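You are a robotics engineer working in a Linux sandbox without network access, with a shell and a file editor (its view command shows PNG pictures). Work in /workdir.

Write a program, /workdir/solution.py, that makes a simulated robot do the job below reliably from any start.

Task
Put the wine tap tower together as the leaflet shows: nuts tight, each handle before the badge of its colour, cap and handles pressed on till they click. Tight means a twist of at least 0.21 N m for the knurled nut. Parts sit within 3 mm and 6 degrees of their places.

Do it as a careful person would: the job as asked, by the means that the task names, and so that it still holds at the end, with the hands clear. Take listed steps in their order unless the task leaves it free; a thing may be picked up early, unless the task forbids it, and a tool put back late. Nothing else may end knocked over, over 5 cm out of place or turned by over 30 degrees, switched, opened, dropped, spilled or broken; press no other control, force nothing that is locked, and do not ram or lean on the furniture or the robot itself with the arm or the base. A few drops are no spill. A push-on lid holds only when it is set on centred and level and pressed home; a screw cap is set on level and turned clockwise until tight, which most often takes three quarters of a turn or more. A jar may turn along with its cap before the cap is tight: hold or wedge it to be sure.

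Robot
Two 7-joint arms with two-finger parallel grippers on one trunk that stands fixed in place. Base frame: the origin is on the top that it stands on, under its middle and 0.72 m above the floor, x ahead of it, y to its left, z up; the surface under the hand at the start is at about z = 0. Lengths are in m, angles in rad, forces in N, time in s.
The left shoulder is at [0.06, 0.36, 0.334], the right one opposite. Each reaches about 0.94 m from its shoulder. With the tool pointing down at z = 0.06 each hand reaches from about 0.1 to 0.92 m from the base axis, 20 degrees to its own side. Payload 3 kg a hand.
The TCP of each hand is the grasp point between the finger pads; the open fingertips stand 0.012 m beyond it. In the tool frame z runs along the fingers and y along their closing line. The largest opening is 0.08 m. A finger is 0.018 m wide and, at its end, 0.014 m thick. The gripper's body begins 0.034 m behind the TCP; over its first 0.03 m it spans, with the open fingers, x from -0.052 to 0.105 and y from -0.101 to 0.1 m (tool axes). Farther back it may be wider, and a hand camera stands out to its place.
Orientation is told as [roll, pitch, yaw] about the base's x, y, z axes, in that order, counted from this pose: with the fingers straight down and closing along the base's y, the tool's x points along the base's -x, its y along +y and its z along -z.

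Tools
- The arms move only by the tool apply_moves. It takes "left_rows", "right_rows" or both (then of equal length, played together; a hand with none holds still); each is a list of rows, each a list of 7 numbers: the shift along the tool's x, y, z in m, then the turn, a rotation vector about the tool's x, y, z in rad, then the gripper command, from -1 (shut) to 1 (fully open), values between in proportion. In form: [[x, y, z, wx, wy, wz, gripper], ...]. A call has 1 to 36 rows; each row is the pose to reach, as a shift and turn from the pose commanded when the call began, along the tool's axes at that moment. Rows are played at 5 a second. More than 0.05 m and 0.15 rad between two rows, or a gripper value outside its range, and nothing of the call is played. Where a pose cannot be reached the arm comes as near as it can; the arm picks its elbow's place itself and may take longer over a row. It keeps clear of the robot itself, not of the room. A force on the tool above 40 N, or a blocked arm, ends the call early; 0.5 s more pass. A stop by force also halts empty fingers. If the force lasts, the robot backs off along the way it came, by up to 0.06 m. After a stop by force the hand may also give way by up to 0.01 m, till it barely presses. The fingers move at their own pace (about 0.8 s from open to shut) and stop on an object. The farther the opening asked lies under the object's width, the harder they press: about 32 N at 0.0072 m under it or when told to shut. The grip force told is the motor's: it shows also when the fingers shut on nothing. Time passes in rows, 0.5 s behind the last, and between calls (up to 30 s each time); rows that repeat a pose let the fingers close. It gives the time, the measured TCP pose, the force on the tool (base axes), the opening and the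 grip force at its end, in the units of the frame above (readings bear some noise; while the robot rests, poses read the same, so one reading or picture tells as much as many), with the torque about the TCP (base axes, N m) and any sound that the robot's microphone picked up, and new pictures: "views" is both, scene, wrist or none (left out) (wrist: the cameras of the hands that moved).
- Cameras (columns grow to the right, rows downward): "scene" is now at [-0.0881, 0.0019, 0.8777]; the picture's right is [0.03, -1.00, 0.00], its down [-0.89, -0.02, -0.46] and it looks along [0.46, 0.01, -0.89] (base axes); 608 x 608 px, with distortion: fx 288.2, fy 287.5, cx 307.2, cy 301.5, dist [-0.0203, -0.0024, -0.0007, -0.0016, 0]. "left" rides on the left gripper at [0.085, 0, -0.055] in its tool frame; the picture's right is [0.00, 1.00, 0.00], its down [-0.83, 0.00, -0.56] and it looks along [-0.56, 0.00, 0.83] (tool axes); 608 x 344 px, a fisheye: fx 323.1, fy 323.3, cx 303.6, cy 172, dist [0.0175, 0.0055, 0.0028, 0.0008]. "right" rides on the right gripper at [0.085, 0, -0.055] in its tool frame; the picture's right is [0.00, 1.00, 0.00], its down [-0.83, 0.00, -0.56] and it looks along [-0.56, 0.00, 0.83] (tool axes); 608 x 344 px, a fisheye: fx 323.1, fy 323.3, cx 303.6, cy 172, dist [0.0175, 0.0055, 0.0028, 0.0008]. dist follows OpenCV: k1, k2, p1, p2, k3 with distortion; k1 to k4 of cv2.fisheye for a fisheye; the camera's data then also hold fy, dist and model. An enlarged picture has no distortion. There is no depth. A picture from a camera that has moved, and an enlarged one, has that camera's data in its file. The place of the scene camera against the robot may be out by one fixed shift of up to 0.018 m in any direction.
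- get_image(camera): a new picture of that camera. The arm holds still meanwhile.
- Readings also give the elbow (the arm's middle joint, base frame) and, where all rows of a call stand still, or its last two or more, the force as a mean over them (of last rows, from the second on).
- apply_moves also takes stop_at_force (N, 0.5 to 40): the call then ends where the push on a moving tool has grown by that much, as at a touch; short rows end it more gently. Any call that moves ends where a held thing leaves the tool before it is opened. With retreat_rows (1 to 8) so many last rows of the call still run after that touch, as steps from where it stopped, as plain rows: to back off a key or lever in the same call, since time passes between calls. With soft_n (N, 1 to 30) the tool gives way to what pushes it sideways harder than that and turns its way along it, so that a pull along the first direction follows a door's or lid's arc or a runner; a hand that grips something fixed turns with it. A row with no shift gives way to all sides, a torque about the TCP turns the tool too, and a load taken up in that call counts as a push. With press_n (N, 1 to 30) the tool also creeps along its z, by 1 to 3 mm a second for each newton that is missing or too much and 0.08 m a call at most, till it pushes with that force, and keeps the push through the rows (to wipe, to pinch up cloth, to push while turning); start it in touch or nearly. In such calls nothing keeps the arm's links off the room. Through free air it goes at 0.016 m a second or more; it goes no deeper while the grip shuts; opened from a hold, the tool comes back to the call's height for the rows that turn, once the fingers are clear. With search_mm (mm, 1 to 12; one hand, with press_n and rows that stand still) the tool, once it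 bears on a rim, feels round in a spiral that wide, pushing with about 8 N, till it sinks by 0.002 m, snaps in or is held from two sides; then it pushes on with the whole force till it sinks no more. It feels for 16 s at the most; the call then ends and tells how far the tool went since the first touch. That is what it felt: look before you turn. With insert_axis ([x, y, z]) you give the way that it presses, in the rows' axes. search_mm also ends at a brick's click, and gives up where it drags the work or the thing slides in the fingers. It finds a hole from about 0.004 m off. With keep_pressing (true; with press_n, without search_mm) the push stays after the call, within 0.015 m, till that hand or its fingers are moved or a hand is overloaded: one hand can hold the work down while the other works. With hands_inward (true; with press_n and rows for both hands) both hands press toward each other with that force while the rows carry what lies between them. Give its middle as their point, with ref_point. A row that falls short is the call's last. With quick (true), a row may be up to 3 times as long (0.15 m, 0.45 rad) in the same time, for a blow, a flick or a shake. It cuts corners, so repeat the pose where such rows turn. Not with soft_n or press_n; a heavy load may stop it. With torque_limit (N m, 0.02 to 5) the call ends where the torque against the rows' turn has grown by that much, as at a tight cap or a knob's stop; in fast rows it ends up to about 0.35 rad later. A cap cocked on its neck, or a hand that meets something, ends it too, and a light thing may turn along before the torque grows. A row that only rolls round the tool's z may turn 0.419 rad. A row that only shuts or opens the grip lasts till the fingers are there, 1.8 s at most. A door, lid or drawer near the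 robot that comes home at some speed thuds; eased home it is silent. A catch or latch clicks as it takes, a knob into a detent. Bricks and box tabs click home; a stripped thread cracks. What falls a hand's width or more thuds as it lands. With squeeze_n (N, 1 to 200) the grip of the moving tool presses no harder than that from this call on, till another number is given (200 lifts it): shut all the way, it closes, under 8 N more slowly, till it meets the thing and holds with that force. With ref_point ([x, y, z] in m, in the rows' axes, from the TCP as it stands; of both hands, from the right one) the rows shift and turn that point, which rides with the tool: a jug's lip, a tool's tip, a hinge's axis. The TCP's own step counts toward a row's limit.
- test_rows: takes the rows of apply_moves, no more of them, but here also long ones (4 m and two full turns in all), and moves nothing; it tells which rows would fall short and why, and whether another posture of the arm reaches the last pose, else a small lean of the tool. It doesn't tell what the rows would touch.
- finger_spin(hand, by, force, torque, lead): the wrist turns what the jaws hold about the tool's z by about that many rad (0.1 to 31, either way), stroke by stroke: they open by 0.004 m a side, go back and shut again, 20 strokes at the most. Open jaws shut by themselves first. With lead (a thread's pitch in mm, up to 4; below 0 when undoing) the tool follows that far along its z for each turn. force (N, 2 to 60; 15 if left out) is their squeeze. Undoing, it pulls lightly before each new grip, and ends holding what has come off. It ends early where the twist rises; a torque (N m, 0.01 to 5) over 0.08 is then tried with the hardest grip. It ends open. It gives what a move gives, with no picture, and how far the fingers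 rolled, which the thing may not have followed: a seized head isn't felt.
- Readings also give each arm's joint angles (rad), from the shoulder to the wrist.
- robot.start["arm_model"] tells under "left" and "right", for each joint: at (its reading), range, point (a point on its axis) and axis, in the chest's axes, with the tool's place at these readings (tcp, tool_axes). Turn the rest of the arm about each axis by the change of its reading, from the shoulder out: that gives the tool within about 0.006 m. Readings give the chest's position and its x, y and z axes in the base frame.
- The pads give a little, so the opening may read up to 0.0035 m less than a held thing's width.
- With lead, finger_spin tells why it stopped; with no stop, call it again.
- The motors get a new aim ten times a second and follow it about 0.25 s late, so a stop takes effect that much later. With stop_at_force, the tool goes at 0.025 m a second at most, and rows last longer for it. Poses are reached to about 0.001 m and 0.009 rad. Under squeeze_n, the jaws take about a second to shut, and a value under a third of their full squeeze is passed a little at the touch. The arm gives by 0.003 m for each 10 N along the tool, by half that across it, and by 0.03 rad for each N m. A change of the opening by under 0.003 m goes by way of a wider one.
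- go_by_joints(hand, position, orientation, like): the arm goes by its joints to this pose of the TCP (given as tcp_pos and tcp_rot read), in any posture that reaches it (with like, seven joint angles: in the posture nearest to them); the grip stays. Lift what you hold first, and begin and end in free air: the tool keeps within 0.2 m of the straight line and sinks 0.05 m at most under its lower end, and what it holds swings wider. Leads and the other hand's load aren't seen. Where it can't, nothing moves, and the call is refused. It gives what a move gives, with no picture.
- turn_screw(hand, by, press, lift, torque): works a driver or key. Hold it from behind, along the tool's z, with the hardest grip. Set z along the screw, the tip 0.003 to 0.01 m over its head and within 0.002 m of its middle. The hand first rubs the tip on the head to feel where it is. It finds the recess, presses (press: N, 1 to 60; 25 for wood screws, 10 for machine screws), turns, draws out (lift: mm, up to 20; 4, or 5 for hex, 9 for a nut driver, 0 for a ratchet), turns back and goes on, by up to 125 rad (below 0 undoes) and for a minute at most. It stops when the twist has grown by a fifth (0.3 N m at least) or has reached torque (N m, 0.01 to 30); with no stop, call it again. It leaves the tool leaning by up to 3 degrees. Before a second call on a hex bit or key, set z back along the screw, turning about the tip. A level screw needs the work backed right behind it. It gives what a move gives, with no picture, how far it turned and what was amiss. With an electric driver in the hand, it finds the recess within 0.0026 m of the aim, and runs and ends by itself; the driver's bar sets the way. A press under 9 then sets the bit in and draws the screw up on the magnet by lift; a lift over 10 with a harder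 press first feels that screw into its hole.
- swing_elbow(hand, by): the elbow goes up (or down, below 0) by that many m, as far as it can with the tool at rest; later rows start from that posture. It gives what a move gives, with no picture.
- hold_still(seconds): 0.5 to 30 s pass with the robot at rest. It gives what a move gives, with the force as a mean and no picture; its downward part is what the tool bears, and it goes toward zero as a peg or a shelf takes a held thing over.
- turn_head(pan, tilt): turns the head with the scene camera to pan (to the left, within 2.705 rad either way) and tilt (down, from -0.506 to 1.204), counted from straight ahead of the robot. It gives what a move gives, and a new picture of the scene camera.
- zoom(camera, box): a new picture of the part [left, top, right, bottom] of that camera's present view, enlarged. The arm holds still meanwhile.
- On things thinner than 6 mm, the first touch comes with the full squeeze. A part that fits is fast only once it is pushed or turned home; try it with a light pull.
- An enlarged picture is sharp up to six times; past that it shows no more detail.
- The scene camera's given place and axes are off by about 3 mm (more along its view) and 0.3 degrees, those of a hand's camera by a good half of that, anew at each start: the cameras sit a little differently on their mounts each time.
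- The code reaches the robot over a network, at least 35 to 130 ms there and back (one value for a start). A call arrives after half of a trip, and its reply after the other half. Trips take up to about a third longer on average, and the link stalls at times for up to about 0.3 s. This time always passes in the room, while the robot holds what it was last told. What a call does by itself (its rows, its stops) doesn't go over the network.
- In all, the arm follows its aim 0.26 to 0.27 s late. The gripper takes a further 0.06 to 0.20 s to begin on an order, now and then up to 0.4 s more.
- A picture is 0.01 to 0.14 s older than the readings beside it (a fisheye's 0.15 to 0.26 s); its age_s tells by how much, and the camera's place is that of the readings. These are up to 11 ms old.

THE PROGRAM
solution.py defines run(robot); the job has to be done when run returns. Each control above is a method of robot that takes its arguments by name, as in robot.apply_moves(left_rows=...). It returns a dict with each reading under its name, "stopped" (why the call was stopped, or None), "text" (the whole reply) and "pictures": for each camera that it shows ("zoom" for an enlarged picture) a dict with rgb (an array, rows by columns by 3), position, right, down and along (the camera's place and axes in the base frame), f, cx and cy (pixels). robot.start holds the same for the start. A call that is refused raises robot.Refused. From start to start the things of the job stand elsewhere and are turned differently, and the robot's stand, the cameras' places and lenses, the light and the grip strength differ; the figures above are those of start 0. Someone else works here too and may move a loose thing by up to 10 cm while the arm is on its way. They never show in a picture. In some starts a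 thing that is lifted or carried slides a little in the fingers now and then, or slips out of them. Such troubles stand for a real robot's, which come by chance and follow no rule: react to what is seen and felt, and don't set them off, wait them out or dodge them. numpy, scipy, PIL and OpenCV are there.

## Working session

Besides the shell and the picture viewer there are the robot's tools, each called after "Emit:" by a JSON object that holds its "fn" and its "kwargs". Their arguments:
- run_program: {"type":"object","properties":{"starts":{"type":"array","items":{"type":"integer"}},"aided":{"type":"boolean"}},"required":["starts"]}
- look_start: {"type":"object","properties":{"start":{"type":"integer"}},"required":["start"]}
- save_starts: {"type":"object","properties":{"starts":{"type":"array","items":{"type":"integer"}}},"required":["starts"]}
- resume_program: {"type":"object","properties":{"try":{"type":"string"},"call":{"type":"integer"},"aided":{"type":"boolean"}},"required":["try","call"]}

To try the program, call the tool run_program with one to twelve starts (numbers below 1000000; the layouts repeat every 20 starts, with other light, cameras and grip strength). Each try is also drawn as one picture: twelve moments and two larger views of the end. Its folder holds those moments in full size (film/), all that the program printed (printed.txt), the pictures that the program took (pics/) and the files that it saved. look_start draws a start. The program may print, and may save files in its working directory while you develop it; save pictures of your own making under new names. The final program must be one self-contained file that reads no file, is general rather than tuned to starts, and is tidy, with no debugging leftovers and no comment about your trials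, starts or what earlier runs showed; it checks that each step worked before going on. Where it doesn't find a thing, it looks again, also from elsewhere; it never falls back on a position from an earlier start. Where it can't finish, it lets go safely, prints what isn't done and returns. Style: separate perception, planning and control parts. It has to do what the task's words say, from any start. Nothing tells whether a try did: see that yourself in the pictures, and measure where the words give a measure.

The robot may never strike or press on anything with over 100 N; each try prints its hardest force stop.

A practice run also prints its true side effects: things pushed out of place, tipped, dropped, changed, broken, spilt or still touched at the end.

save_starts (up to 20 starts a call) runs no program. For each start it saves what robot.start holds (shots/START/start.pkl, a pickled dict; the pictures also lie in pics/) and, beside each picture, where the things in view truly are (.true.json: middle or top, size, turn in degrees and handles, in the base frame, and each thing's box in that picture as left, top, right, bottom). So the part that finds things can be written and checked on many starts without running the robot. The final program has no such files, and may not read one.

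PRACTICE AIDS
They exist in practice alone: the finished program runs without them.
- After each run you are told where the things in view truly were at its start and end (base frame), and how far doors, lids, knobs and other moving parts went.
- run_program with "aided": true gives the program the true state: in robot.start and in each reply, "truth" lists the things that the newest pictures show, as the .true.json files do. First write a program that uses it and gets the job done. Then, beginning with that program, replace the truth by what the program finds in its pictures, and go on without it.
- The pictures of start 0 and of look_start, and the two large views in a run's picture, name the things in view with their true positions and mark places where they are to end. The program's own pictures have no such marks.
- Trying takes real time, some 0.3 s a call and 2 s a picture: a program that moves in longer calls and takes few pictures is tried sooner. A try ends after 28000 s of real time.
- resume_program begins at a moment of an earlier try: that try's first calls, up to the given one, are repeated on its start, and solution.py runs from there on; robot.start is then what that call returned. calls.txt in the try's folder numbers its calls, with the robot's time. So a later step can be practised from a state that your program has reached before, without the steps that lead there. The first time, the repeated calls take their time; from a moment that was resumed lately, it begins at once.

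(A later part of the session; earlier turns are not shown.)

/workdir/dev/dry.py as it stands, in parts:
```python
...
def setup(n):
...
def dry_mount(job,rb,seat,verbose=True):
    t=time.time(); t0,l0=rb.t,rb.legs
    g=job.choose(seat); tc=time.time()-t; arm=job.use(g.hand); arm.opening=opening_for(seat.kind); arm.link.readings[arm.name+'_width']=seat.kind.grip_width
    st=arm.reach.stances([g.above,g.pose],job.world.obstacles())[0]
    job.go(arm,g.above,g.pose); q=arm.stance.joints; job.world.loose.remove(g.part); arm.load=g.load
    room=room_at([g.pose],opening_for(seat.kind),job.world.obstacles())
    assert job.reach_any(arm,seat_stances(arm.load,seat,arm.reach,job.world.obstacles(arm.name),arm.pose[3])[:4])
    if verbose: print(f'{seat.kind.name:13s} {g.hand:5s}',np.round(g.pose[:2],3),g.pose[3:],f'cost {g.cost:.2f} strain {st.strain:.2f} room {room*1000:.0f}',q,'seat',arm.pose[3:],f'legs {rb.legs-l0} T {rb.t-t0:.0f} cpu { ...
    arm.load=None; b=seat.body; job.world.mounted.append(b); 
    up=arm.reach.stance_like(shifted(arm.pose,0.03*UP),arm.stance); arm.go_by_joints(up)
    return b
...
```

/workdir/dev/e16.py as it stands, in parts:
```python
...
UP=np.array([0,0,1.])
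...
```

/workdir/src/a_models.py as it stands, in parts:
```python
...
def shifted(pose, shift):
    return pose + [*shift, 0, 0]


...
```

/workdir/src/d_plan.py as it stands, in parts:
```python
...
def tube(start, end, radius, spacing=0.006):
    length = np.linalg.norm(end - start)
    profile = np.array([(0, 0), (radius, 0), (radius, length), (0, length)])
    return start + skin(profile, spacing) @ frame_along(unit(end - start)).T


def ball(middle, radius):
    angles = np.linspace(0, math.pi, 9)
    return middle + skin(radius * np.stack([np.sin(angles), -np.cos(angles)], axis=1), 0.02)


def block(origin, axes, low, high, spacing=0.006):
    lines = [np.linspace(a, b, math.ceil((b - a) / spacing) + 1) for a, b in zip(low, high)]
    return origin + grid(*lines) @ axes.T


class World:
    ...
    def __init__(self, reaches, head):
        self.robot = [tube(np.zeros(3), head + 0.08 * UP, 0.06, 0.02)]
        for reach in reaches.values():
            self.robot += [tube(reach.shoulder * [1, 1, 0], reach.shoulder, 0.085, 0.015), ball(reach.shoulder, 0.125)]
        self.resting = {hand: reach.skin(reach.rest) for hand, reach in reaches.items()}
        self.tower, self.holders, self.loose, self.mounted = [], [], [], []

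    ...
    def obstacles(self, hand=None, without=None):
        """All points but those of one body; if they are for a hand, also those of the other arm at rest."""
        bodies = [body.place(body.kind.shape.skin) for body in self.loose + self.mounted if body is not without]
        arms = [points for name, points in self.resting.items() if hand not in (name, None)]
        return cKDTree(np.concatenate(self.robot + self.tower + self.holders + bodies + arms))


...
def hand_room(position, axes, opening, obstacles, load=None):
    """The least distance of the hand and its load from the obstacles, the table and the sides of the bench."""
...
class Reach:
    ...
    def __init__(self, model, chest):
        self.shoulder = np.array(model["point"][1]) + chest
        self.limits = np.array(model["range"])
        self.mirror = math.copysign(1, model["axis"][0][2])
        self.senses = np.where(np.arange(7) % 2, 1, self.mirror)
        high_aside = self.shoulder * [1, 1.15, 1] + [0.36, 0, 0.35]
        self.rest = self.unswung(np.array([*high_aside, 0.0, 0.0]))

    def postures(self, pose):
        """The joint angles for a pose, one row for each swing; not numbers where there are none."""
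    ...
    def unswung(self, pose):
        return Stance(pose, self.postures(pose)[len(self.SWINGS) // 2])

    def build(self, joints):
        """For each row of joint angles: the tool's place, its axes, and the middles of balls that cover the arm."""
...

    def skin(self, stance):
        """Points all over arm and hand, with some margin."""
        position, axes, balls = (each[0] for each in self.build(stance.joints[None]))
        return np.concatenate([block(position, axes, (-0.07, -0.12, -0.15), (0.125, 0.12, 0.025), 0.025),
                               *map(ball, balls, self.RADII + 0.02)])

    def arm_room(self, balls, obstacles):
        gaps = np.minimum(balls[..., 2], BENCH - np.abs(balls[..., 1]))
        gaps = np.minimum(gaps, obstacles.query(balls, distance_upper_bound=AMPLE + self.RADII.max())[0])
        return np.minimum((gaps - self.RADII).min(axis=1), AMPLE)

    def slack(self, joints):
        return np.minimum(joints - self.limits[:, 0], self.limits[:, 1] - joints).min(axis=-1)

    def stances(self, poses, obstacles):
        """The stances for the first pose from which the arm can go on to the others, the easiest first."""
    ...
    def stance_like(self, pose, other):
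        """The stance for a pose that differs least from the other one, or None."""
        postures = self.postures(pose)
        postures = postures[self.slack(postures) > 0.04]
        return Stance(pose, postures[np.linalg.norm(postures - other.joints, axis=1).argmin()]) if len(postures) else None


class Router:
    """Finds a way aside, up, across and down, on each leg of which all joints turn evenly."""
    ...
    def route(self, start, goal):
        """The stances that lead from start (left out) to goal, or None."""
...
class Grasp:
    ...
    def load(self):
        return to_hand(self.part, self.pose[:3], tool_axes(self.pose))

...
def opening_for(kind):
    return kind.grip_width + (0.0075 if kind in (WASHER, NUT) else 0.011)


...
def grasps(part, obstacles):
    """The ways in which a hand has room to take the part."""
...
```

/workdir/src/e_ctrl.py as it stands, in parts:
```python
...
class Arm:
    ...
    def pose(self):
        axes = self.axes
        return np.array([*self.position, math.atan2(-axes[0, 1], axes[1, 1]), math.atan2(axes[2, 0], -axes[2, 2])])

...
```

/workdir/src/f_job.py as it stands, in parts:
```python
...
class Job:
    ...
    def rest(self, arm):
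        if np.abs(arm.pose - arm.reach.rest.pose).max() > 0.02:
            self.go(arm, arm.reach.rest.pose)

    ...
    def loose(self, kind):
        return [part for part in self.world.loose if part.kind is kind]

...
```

```bash
cd /workdir; cat > /tmp/t.py <<'E'
import sys; sys.argv=['x']
src=open('/workdir/dev/dry.py').read().split("if __name__")[0]; exec(src)
for n in range(20):
    tr=json.load(open(glob.glob(f'/workdir/shots/{n}/pics/*scene.true.json')[0]))['things']
    print(n,sorted([tuple(t['centre'][:2]) for t in tr if 'nut' in t['name']],key=lambda c:c[1]))
rb,job=setup(2)
nuts=sorted(job.loose(NUT),key=lambda b:b.foot[1]); part=nuts[0]
for b in nuts[1:]: job.world.loose.remove(b)
gs=sorted(grasps(part,job.world.obstacles(without=part)),key=lambda g:g.cost); print(part.foot,len(gs))
for h,r in job.reaches.items():
    ob=job.world.obstacles(h); out=[]
    for g in gs:
        P=np.array([r.postures(p) for p in (g.above,g.pose)]); sl=r.slack(P).min(0); ok=sl>0.02
        if not ok.any(): continue
        room=np.min([r.arm_room(r.build(j[ok])[2],ob) for j in P],axis=0); i=room.argmax()
        balls=r.build(P[1][ok][i][None])[2][0]; d=np.minimum(ob.query(balls)[0],BENCH-abs(balls[:,1]))-r.RADII
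        out.append((room[i],g.pose[3:],g.cost,sl[ok][i],r.SWINGS[ok][i],d.argmin(),ob.data[ob.query(balls[d.argmin()])[1]]))
    print(h,len(out))
    for o in sorted(out,key=lambda o:-o[0])[:8]: print('  room %.3f'%o[0],o[1],'cost %.2f slack %.2f swing %.2f ball %d'%o[2:6],o[6])
E
python3 /tmp/t.py
```

```text
0 [(0.272, -0.347), (0.26, -0.293), (0.272, -0.242), (0.266, -0.184)]
1 [(0.259, -0.352), (0.249, -0.296), (0.262, -0.241), (0.233, -0.186)]
2 [(0.24, -0.356), (0.244, -0.299), (0.24, -0.246), (0.244, -0.192)]
3 [(0.26, -0.35), (0.244, -0.296), (0.256, -0.243), (0.263, -0.187)]
4 [(0.235, -0.358), (0.244, -0.296), (0.246, -0.244), (0.265, -0.19)]
5 [(0.257, -0.358), (0.249, -0.297), (0.244, -0.244), (0.257, -0.196)]
6 [(0.251, -0.351), (0.25, -0.295), (0.266, -0.246), (0.257, -0.197)]
7 [(0.26, -0.347), (0.242, -0.292), (0.237, -0.237), (0.266, -0.181)]
8 [(0.248, -0.351), (0.237, -0.295), (0.252, -0.243), (0.237, -0.181)]
9 [(0.241, -0.354), (0.239, -0.294), (0.249, -0.243), (0.252, -0.187)]
10 [(0.252, -0.353), (0.236, -0.297), (0.245, -0.248), (0.253, -0.19)]
11 [(0.252, -0.348), (0.271, -0.293), (0.244, -0.244), (0.26, -0.191)]
12 [(0.237, -0.348), (0.249, -0.292), (0.254, -0.236), (0.274, -0.183)]
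13 [(0.276, -0.346), (0.267, -0.296), (0.244, -0.244), (0.244, -0.192)]
14 [(0.271, -0.345), (0.244, -0.296), (0.258, -0.244), (0.278, -0.194)]
15 [(0.257, -0.345), (0.247, -0.295), (0.25, -0.239), (0.264, -0.189)]
16 [(0.27, -0.358), (0.244, -0.296), (0.241, -0.245), (0.24, -0.186)]
17 [(0.249, -0.356), (0.259, -0.293), (0.234, -0.244), (0.234, -0.194)]
18 [(0.27, -0.355), (0.244, -0.296), (0.268, -0.241), (0.242, -0.189)]
19 [(0.244, -0.348), (0.239, -0.299), (0.254, -0.24), (0.275, -0.189)]
[ 0.24 -0.36  0.01] 24
left 24
  room 0.032 [0.6 0.4] cost 0.86 slack 0.09 swing 0.22 ball 10 [ 0.32 -0.34  0.09]
  room 0.018 [-2.2 -0.1] cost 0.86 slack 0.20 swing 0.53 ball 0 [0.33 0.17 0.2 ]
  room 0.018 [1.  0.1] cost 1.17 slack 0.18 swing 0.53 ball 0 [0.33 0.17 0.2 ]
  room 0.016 [0.6 0.3] cost 0.36 slack 0.05 swing 0.22 ball 6 [ 0.15 -0.29  0.29]
  room 0.016 [0.4 0.2] cost 0.61 slack 0.05 swing 0.38 ball 6 [ 0.15 -0.29  0.29]
  room 0.002 [ 2.8 -0.2] cost 1.37 slack 0.25 swing 0.38 ball 6 [ 0.16 -0.3   0.29]
  room 0.001 [ 2.8 -0.1] cost 0.82 slack 0.18 swing 0.45 ball 6 [ 0.16 -0.3   0.28]
  room -0.008 [2.8 0. ] cost 0.69 slack 0.39 swing 0.45 ball 6 [ 0.14 -0.29  0.28]
right 0
```

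```bash
cd /workdir; cat > /tmp/t.py <<'E'
import sys; sys.argv=['x']
src=open('/workdir/dev/dry.py').read().split("if __name__")[0]; exec(src)
rb,job=setup(2)
nuts=sorted(job.loose(NUT),key=lambda b:b.foot[1]); part=nuts[0]
for b in nuts[1:]: job.world.loose.remove(b)
gs=sorted(grasps(part,job.world.obstacles(without=part)),key=lambda g:g.cost)
print([ (tuple(np.round(g.pose[3:],1).tolist()),round(g.cost,2)) for g in gs])
r=job.reaches['left']; ob=job.world.obstacles('left')
for g in gs:
    st=r.stances([g.above,g.pose],ob)
    if not st: continue
    s=st[0]; print(g.pose[3:],s.joints,s.strain)
    R=Router(r,opening_for(NUT),ob)
    for dz in (0,0.03,0.06,0.1,0.15,0.2,0.25,0.3):
        t=r.stance_like(shifted(s.pose,dz*UP),s)
        if t is None: print('   none'); continue
        pos,ax,balls=(e[0] for e in r.build(t.joints[None])); d=ob.query(balls)[0]-r.RADII
        print('   dz',dz,'hand %.3f'%hand_room(pos,ax,0.039,ob),'arm %.3f'%d.min(),d.argmin(),ob.data[ob.query(balls[d.argmin()])[1]],'elbow',balls[0])
    print('  route',R.route(r.rest,s) is not None)
    if g.cost>0.7: break
E
python3 /tmp/t.py
```

```text
[((0.6, 0.1), np.float64(0.18)), ((0.6, 0.2), np.float64(0.2)), ((0.8, 0.1), np.float64(0.2)), ((0.8, 0.2), np.float64(0.31)), ((0.6, 0.3), np.float64(0.36)), ((0.6, 0.0), np.float64(0.38)), ((2.8, 0.1), np.float64(0.59)), ((0.8, 0.0), np.float64(0.6)), ((0.4, 0.2), np.float64(0.61)), ((2.8, 0.0), np.float64(0.69)), ((2.8, 0.2), np.float64(0.69)), ((2.8, -0.1), np.float64(0.82)), ((0.6, -0.1), np.float64(0.85)), ((-2.2, -0.1), np.float64(0.86)), ((0.6, 0.4), np.float64(0.86)), ((-2.8, 0.2), np.float64(1.17)), ((1.0, 0.1), np.float64(1.17)), ((-3.0, 0.3), np.float64(1.19)), ((-3.0, 0.2), np.float64(1.2)), ((3.0, 0.2), np.float64(1.21)), ((2.6, 0.1), np.float64(1.24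)), ((0.8, 0.3), np.float64(1.32)), ((2.8, -0.2), np.float64(1.37)), ((3.0, 0.3), np.float64(1.5))]
[0.6 0.3] [ 0.83  1.01  0.58  1.44 -0.28  0.74  1.95] 0.6880067876475661
   dz 0 hand 0.013 arm 0.008 6 [ 0.15 -0.29  0.29] elbow [0.28 0.12 0.42]
   dz 0.03 hand 0.016 arm 0.004 6 [ 0.16 -0.29  0.33] elbow [0.28 0.13 0.43]
   dz 0.06 hand 0.016 arm -0.000 6 [ 0.16 -0.29  0.33] elbow [0.28 0.14 0.45]
   dz 0.1 hand 0.005 arm 0.008 6 [ 0.16 -0.29  0.35] elbow [0.28 0.15 0.46]
   dz 0.15 hand 0.000 arm 0.018 6 [ 0.15 -0.29  0.38] elbow [0.26 0.15 0.5 ]
   dz 0.2 hand 0.000 arm 0.047 6 [ 0.14 -0.31  0.41] elbow [0.25 0.16 0.51]
   dz 0.25 hand 0.002 arm 0.056 9 [ 0.3  -0.32  0.66] elbow [0.25 0.16 0.52]
   dz 0.3 hand 0.023 arm 0.006 9 [ 0.3  -0.32  0.66] elbow [0.25 0.16 0.52]
  route True
[0.4 0.2] [ 0.74  1.12  0.78  1.34 -0.62  0.93  1.95] 0.7777698139271427
   dz 0 hand 0.004 arm 0.007 6 [ 0.15 -0.29  0.29] elbow [0.29 0.13 0.38]
   dz 0.03 hand 0.004 arm 0.002 6 [ 0.16 -0.29  0.33] elbow [0.29 0.13 0.4 ]
   dz 0.06 hand 0.004 arm -0.002 6 [ 0.16 -0.29  0.33] elbow [0.29 0.13 0.41]
   dz 0.1 hand 0.000 arm 0.007 6 [ 0.16 -0.29  0.35] elbow [0.29 0.14 0.42]
   dz 0.15 hand 0.000 arm 0.018 6 [ 0.15 -0.29  0.38] elbow [0.28 0.14 0.46]
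   dz 0.2 hand 0.000 arm 0.046 6 [ 0.14 -0.31  0.41] elbow [0.27 0.14 0.47]
   dz 0.25 hand 0.000 arm 0.050 9 [ 0.3  -0.34  0.66] elbow [0.27 0.14 0.47]
   dz 0.3 hand 0.007 arm 0.001 9 [ 0.3  -0.34  0.66] elbow [0.26 0.13 0.47]
  route True
[-2.2 -0.1] [ 0.54  1.46  1.28  1.33 -1.35  1.23 -0.38] 0.5868151948856238
   dz 0 hand 0.004 arm 0.018 6 [ 0.15 -0.29  0.29] elbow [0.3  0.14 0.29]
   dz 0.03 hand 0.004 arm 0.012 6 [ 0.15 -0.29  0.31] elbow [0.31 0.14 0.31]
   dz 0.06 hand 0.000 arm 0.008 6 [ 0.16 -0.29  0.33] elbow [0.31 0.14 0.31]
   dz 0.1 hand 0.000 arm 0.013 6 [ 0.16 -0.29  0.35] elbow [0.31 0.14 0.32]
   dz 0.15 hand 0.000 arm 0.018 6 [ 0.15 -0.29  0.38] elbow [0.3  0.14 0.4 ]
   dz 0.2 hand 0.000 arm 0.031 10 [ 0.18 -0.36  0.38] elbow [0.3  0.14 0.4 ]
   dz 0.25 hand 0.000 arm 0.054 9 [ 0.3  -0.34  0.66] elbow [0.28 0.12 0.39]
   dz 0.3 hand 0.001 arm 0.012 9 [ 0.3  -0.34  0.66] elbow [0.27 0.12 0.43]
  route True
```

```bash
cd /workdir; python3 - <<'E'
p='src/d_plan.py'; s=open(p).read()
def rep(a,b,n=1):
    global s
    assert s.count(a)>=1,a
    s=s.replace(a,b)
rep('''        self.robot = [tube(np.zeros(3), head + 0.08 * UP, 0.06, 0.02)]
        for reach in reaches.values():
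            self.robot += [tube(reach.shoulder * [1, 1, 0], reach.shoulder, 0.085, 0.015), ball(reach.shoulder, 0.125)]
        self.resting = {hand: reach.skin(reach.rest) for hand, reach in reaches.items()}
''','''        self.robot = [tube(reach.shoulder * [1, 1, 0], reach.shoulder, 0.085, 0.015) for reach in reaches.values()]
        self.robot.append(tube(np.zeros(3), head + 0.08 * UP, 0.06, 0.02))
        self.shoulders = {hand: ball(reach.shoulder, 0.125) for hand, reach in reaches.items()}
        self.resting = {hand: reach.skin_at_rest() for hand, reach in reaches.items()}
''')
rep('''        """All points but those of one body; if they are for a hand, also those of the other arm at rest."""''',
'''        """All points but those of one body; if they are for a hand, also its own shoulder and the other arm at rest."""''')
rep('''        arms = [points for name, points in self.resting.items() if hand not in (name, None)]
''','''        arms = [self.shoulders[name] if name == hand else self.resting[name] for name in self.resting if hand]
''')
rep('''        high_aside = self.shoulder * [1, 1.15, 1] + [0.36, 0, 0.35]
        self.rest = self.unswung(np.array([*high_aside, 0.0, 0.0]))
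''','''        self.rest = self.unswung(np.array([*(self.shoulder + [0.42, 0, 0.46]), 0.0, -0.7]))
''')
a=s.index('    def skin(self, stance)'); b=s.index('    def arm_room')
s=s[:a]+'''    def skin_at_rest(self):
        """Points all over shoulder, arm and hand, with some margin."""
        position, axes, balls = (each[0] for each in self.build(self.rest.joints[None]))
        return np.concatenate([tube(self.shoulder - [0, 0.135, 0], self.shoulder + [0, 0.135, 0], 0.065, 0.015),
                               tube(self.shoulder, balls[:2].mean(axis=0), 0.08, 0.02), *map(ball, balls, self.RADII + 0.02),
                               block(position, axes, (-0.07, -0.12, -0.15), (0.125, 0.12, 0.025), 0.025)])

'''+s[b:]
open(p,'w').write(s)
E
python3 - <<'E'
import sys; sys.argv=['x']
src=open('/workdir/dev/dry.py').read().split("if __name__")[0]; exec(src)
rb,job=setup(2)
r=job.reaches['right']; print(r.rest.joints, r.build(r.rest.joints[None])[2][0][[0,7,8,9]], job.world.resting['right'][:,1].min())
E
sed -i "s/job.go(arm,g.above,g.pose); q=/job.go(arm,g.above,g.pose); q=/" dev/dry.py
(OMP_NUM_THREADS=1 python3 dev/dry.py 1 5 > /tmp/d1.txt 2>&1 &  OMP_NUM_THREADS=1 python3 dev/dry.py 2 13 > /tmp/d2.txt 2>&1; wait); cat /tmp/d1.txt /tmp/d2.txt | grep -E "nut|layout|Error|no " | cut -c1-175
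```

```text
[ 0.   -0.52  0.    1.63  0.    1.34  0.  ] [[-0.03 -0.3   0.65]
 [ 0.28 -0.36  0.9 ]
 [ 0.35 -0.36  0.95]
 [ 0.32 -0.36  0.98]] -0.4964021276760404
layout 1 17 26229
nut           left  [ 0.23 -0.19] [0.2 0.1] cost 1.64 strain 0.03 room 10 [1.04 0.52 0.2  2.12 0.   0.53 1.42] seat [-0.   0.1] legs 6 T 10 cpu 9.6 10.4
nut           left  [ 0.26 -0.24] [ 0.  -0.2] cost 2.25 strain 0.09 room 4 [ 1.28  0.63 -0.02  1.91 -0.34  0.56  1.56] seat [-0.  -0.2] legs 6 T 10 cpu 7.3 10.1
nut           left  [ 0.25 -0.3 ] [0. 0.] cost 1.97 strain 0.05 room 7 [ 0.64  0.98  0.79  1.6  -0.83  0.92  1.74] seat [-0.  0.] legs 7 T 13 cpu 4.6 6.6
nut           left  [ 0.26 -0.35] [0.6 0.1] cost 2.82 strain 0.47 room 2 [ 0.99  0.97  0.39  1.36 -0.3   0.85  2.01] seat [-0.   0.1] legs 6 T 11 cpu 5.3 6.9
layout 5 17 26249
nut           left  [ 0.24 -0.24] [0.4 0.1] cost 2.51 strain 0.03 room 3 [ 0.89  0.68  0.38  1.89 -0.23  0.62  1.78] seat [-0.   0.1] legs 8 T 15 cpu 9.8 12.5
nut           left  [ 0.26 -0.2 ] [ 0.  -0.2] cost 1.92 strain 0.10 room 9 [ 1.33  0.54 -0.08  2.09 -0.33  0.47  1.55] seat [-0.  -0.2] legs 7 T 13 cpu 5.8 7.0
nut           left  [ 0.25 -0.3 ] [0. 0.] cost 1.98 strain 0.06 room 6 [ 0.64  0.99  0.79  1.6  -0.84  0.93  1.74] seat [-0.  0.] legs 7 T 13 cpu 4.3 6.3
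nut           left  [ 0.26 -0.36] [2.8 0.2] cost 2.49 strain 0.48 room 5 [ 0.84  1.06  0.68  1.37 -0.97  0.94 -1.66] seat [2.2 0.2] legs 7 T 16 cpu 6.3 8.8
layout 2 17 26249
nut           left  [ 0.24 -0.19] [0.  0.1] cost 1.85 strain 0.03 room 4 [1.05 0.55 0.18 2.06 0.   0.58 1.21] seat [-0.   0.1] legs 6 T 10 cpu 10.9 14.1
nut           left  [ 0.24 -0.25] [-0.4  0.1] cost 1.96 strain 0.02 room 5 [ 0.82  0.73  0.48  1.82 -0.36  0.76  1.08] seat [-0.4  0.1] legs 6 T 10 cpu 5.6 6.7
nut           left  [ 0.24 -0.3 ] [0.  0.1] cost 1.97 strain 0.07 room 5 [ 0.66  0.98  0.77  1.58 -0.69  0.91  1.64] seat [-0.   0.1] legs 8 T 13 cpu 3.7 5.1
nut           left  [ 0.24 -0.36] [0.6 0.3] cost 2.12 strain 0.10 room 9 [ 0.91  0.97  0.47  1.44 -0.14  0.73  1.88] seat [0.2 0.3] legs 5 T 9 cpu 2.2 3.2
layout 13 17 26249
nut           left  [ 0.24 -0.19] [-0.6  0.1] cost 1.88 strain 0.02 room 6 [1.13 0.55 0.11 2.03 0.   0.65 0.62] seat [-0.6  0.1] legs 6 T 11 cpu 10.1 11.2
nut           left  [ 0.24 -0.24] [0.  0.1] cost 1.80 strain 0.02 room 7 [ 0.89  0.69  0.38  1.86 -0.24  0.68  1.39] seat [-0.   0.1] legs 4 T 7 cpu 8.6 11.6
nut           left  [ 0.27 -0.3 ] [2.8 0.3] cost 3.33 strain 0.17 room 1 [ 1.19  0.74  0.1   1.75 -0.6   0.56 -1.72] seat [2.4 0.3] legs 6 T 14 cpu 5.2 8.3
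nut           left  [ 0.28 -0.35] [-3.   0.1] cost 2.48 strain 0.25 room 5 [ 0.83  1.07  0.68  1.31 -0.82  1.03 -1.31] seat [-1.   0.1] legs 6 T 14 cpu 3.1 5.4
```

```bash
cd /workdir && wc -l src/*.py dev/hook.py && cat dev/hook.py && cat dev/build.sh
```

```text
  274 src/a_models.py
  240 src/b_vision.py
  201 src/c_find.py
  421 src/d_plan.py
  148 src/e_ctrl.py
  455 src/f_job.py
  110 dev/hook.py
 1849 total


# ---- dev hook
import time as _time, pickle as _pickle, traceback as _tb
np.set_printoptions(precision=4, suppress=True, linewidth=200)
_S = dict(n=0, link=None, job=None, log=[])
def _p(*a):
    l=_S['link']; print(f"[{_S['n']:4d} {l.readings['clock'] if l else 0:6.1f}]", *a)
def _mm(v): return np.round(np.asarray(v)*1000,1).tolist()
def _truth(body):
    tr=_S['link'].readings.get('truth') or []
    c=[t for t in tr if body.kind.name.split()[-1] in t['name']]
    if not c: return ''
    t=min(c,key=lambda t:np.linalg.norm(np.array(t['centre'])-body.middle))
    return f" | err {_mm(body.middle-t['centre'])} ttilt {t.get('tilt')}"
def _b(body): return 'None' if body is None else f"{body.kind.name} {_mm(body.middle)} tilt {math.degrees(body.tilt):.1f} sc {body.score:.2f}"+_truth(body)
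def _draw(v,bodies,tag):
    im=v.rgb.copy()
    for b,col in zip(bodies,[(0,255,255)]*99 if tag in('survey',) else [(255,0,0),(0,255,255)]):
        if b is None: continue
        pts,n=v.outline(b)
        for u in v.pixel(pts): cv2.circle(im,tuple(int(round(x*8)) for x in u),8,col,-1,cv2.LINE_AA,3)
    cv2.imwrite(f"d{_S['n']:04d}_{tag}.jpg",im[...,::-1])
def _wrap(owner,name,after=None,before=None):
    f=getattr(owner,name) if not isinstance(owner,dict) else owner[name]
    def g(*a,**k):
        if before: before(*a,**k)
        t=_time.process_time(); r=f(*a,**k)
        if after: after(r,_time.process_time()-t,*a,**k)
        return r
    if isinstance(owner,dict): owner[name]=g
    else: setattr(owner,name,g)
def _call_after(r,dt,link,name,**k):
    _S['n']+=1;_S['link']=link
    for l in r.get('text','').splitlines():
        if l.startswith('heard') or 'out of reach' in l or (l.startswith('stopped') and 'by as much' not in l and 'torque grew' not in l and 'it sank' not in l): _p('   >',l[:170])
_wrap(Link,'call',_call_after)
_tr=Arm.can_follow
def _cf(arm,goals):
    poses=[pose for a,b in zip([arm.pose,*goals],goals) for pose in between(a,b,1.0,0.8)]
    rb=arm.link.robot;f=rb.test_rows;out={}
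    class R:
        def __getattr__(s,n): return getattr(rb,n)
        def test_rows(s,**k): out['r']=f(**k); return out['r']
    arm.link.robot=R()
    try: ok=_tr(arm,goals)
    finally: arm.link.robot=rb
    _S['n']+=1
    if not ok: _p('   test:',out['r']['text'][:200].replace('\n',' '),len(poses),np.round(goals[-1],3))
    return ok
Arm.can_follow=_cf
def _save(tag,*a):
    def flat(x):
        if isinstance(x,Body): return ('B',x.kind.name,x.foot,x.axis,x.sunk,x.score)
        if isinstance(x,View):
            arm=_S['job'].active
            return ('V',cv2.imencode('.png',x.rgb)[1],x.focus,x.centre,x.eye,x.axes,arm.position,arm.axes,arm.width)
        if isinstance(x,list): return [flat(y) for y in x]
        return x
    _pickle.dump([flat(x) for x in a]+[_S['link'].readings.get('truth')],open(f"k{_S['n']:04d}_{tag}.pkl",'wb'))
G=globals()
_wrap(G,'calibrate',lambda r,dt,*a:_p('calib',_mm(r[0]),_mm(r[1].foot)))
_wrap(G,'find_again',lambda r,dt,b,v:(_p('  again',_b(r),'moved',r and _mm(r.middle-b.middle)),_draw(v,[b,r],'again'),_save('again',b,v,r)))
_wrap(G,'find_mounted',lambda r,dt,b,v:(_p('  mounted',_b(r),'d',_mm(r.foot-b.foot)),_draw(v,[b,r],'mounted'),_save('mounted',b,v,r)))
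_wrap(G,'find_in_hand',lambda r,dt,b,v,p,ax,bias:(_p('  inhand',_b(r),'d',_mm(r.foot-b.foot)),_draw(v,[b,r],'inhand'),_save('inhand',b,v,r)))
def _fp(r,dt,views,kinds,fallen):
    if kinds: _draw(views[0],r,'survey'); _save('survey'+'F'*fallen,list(views),list(r))
_wrap(G,'find_parts',_fp)
def _sv(r,dt,job,spot,fallen=()):
    _p('survey',_mm(spot),f'{dt:.1f}s')
    for b in job.world.loose:
        if level_gap(b.middle,spot)<0.2: _p('     ',_b(b))
_wrap(Job,'survey',_sv)
_wrap(Job,'choose',lambda r,dt,job,seat:_p('choose',r.hand,r.part.kind.name,np.round(r.grasp,3),f'cost {r.cost:.2f} yaw {r.seat_yaw:.2f} {dt:.1f}s',np.round(job.arms[r.hand].reading('joint angles'),1)))
_wrap(Job,'measure_tower',lambda r,dt,job:_p('tower',[_mm(t.foot) for t in job.tower.taps],_mm(job.tower.column.foot),job.tower.colours))
def _feel(r,dt,arm,goals,**k):
    if r or arm.load is not None and k.get('force',3)<5: _p('  feel',r,'tcp',_mm(arm.position),'foot',arm.load and _mm(arm.carried.foot),'F',arm.reading('contact_force'),'w',arm.width)
_wrap(Arm,'feel',_feel)
_wrap(Arm,'press',lambda r,dt,arm,f,**k:_p('  press',f,k,'foot',arm.load and _mm(arm.carried.foot),'F',arm.reading('contact_force')))
def _roll(r,dt,arm,a,s,torque_limit=None):
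    t=torque_limit
    if t is None: return
    _S['turned']=_S.get('turned',0)+r[0]
    if r[1] or s<0.1: _p(f"  roll {r[0]:.2f} {r[1]} lim {t:.2f} total {_S['turned']:.1f} T {arm.reading('wrist_torque')[2]}",[(t['centre'][2],t['yaw']) for t in arm.link.readings.get('truth') or [] if 'nut' in t['name'] and level_gap(t['centre'],arm.position)<0.02])
_wrap(Arm,'roll',_roll)
_wrap(G,'stroke_range',lambda r,dt,*a:(_S.update(turned=0),_p('  strokes',np.round(r,2))))
_wrap(Job,'__init__',lambda r,dt,job,robot:_S.update(job=job,link=job.link))
_rows=Arm.rows
def _rows2(arm,poses): _S['goal']=poses[-1]; _S['np']=len(poses); return _rows(arm,poses)
Arm.rows=_rows2
def _play_before(arm,rows,**k): _S['t0']=arm.link.readings['clock']
def _play_after(r,dt,arm,rows,**k):
    g=_S.pop('goal',None)
    if g is None and _S.get('missed') is not None: _p('     then',_mm((arm.pose-_S['missed'])[:3]))
    _S['missed']=None
    if g is not None and not r:
        m=arm.pose-g; T=arm.link.readings['clock']-_S['t0']
        if np.linalg.norm(m[:3])>0.007 or np.linalg.norm(m[3:])>0.03: _S['missed']=g; _p('   miss',arm.name,_mm(m[:3]),np.round(m[3:],3),'goal',np.round(g,3),f'rows {len(rows)} T {T:.1f}',np.round(arm.reading('joint angles'),2))
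_wrap(Arm,'play',_play_after,_play_before)
_cf0=Arm.can_follow
def _cf1(arm,goals):
    r=_cf0(arm,goals); _S.pop('goal',None); return r
Arm.can_follow=_cf1
_run=run
def run(robot):
    try: _run(robot)
    except SystemExit: pass
    except Exception: print(''.join(l for l in _tb.format_exc().splitlines(True) if '~~' not in l and '^^' not in l and 'in g' not in l and '_time.process' not in l)[-1200:])
    _p('END cpu',round(_time.process_time()))
    print('\n'*400,' '*3000)
#!/bin/bash
cd /workdir; cat src/[a-f]_*.py > solution.py; [ "$1" = final ] || cat dev/hook.py >> solution.py; python3 -m py_compile solution.py && wc -l solution.py
```

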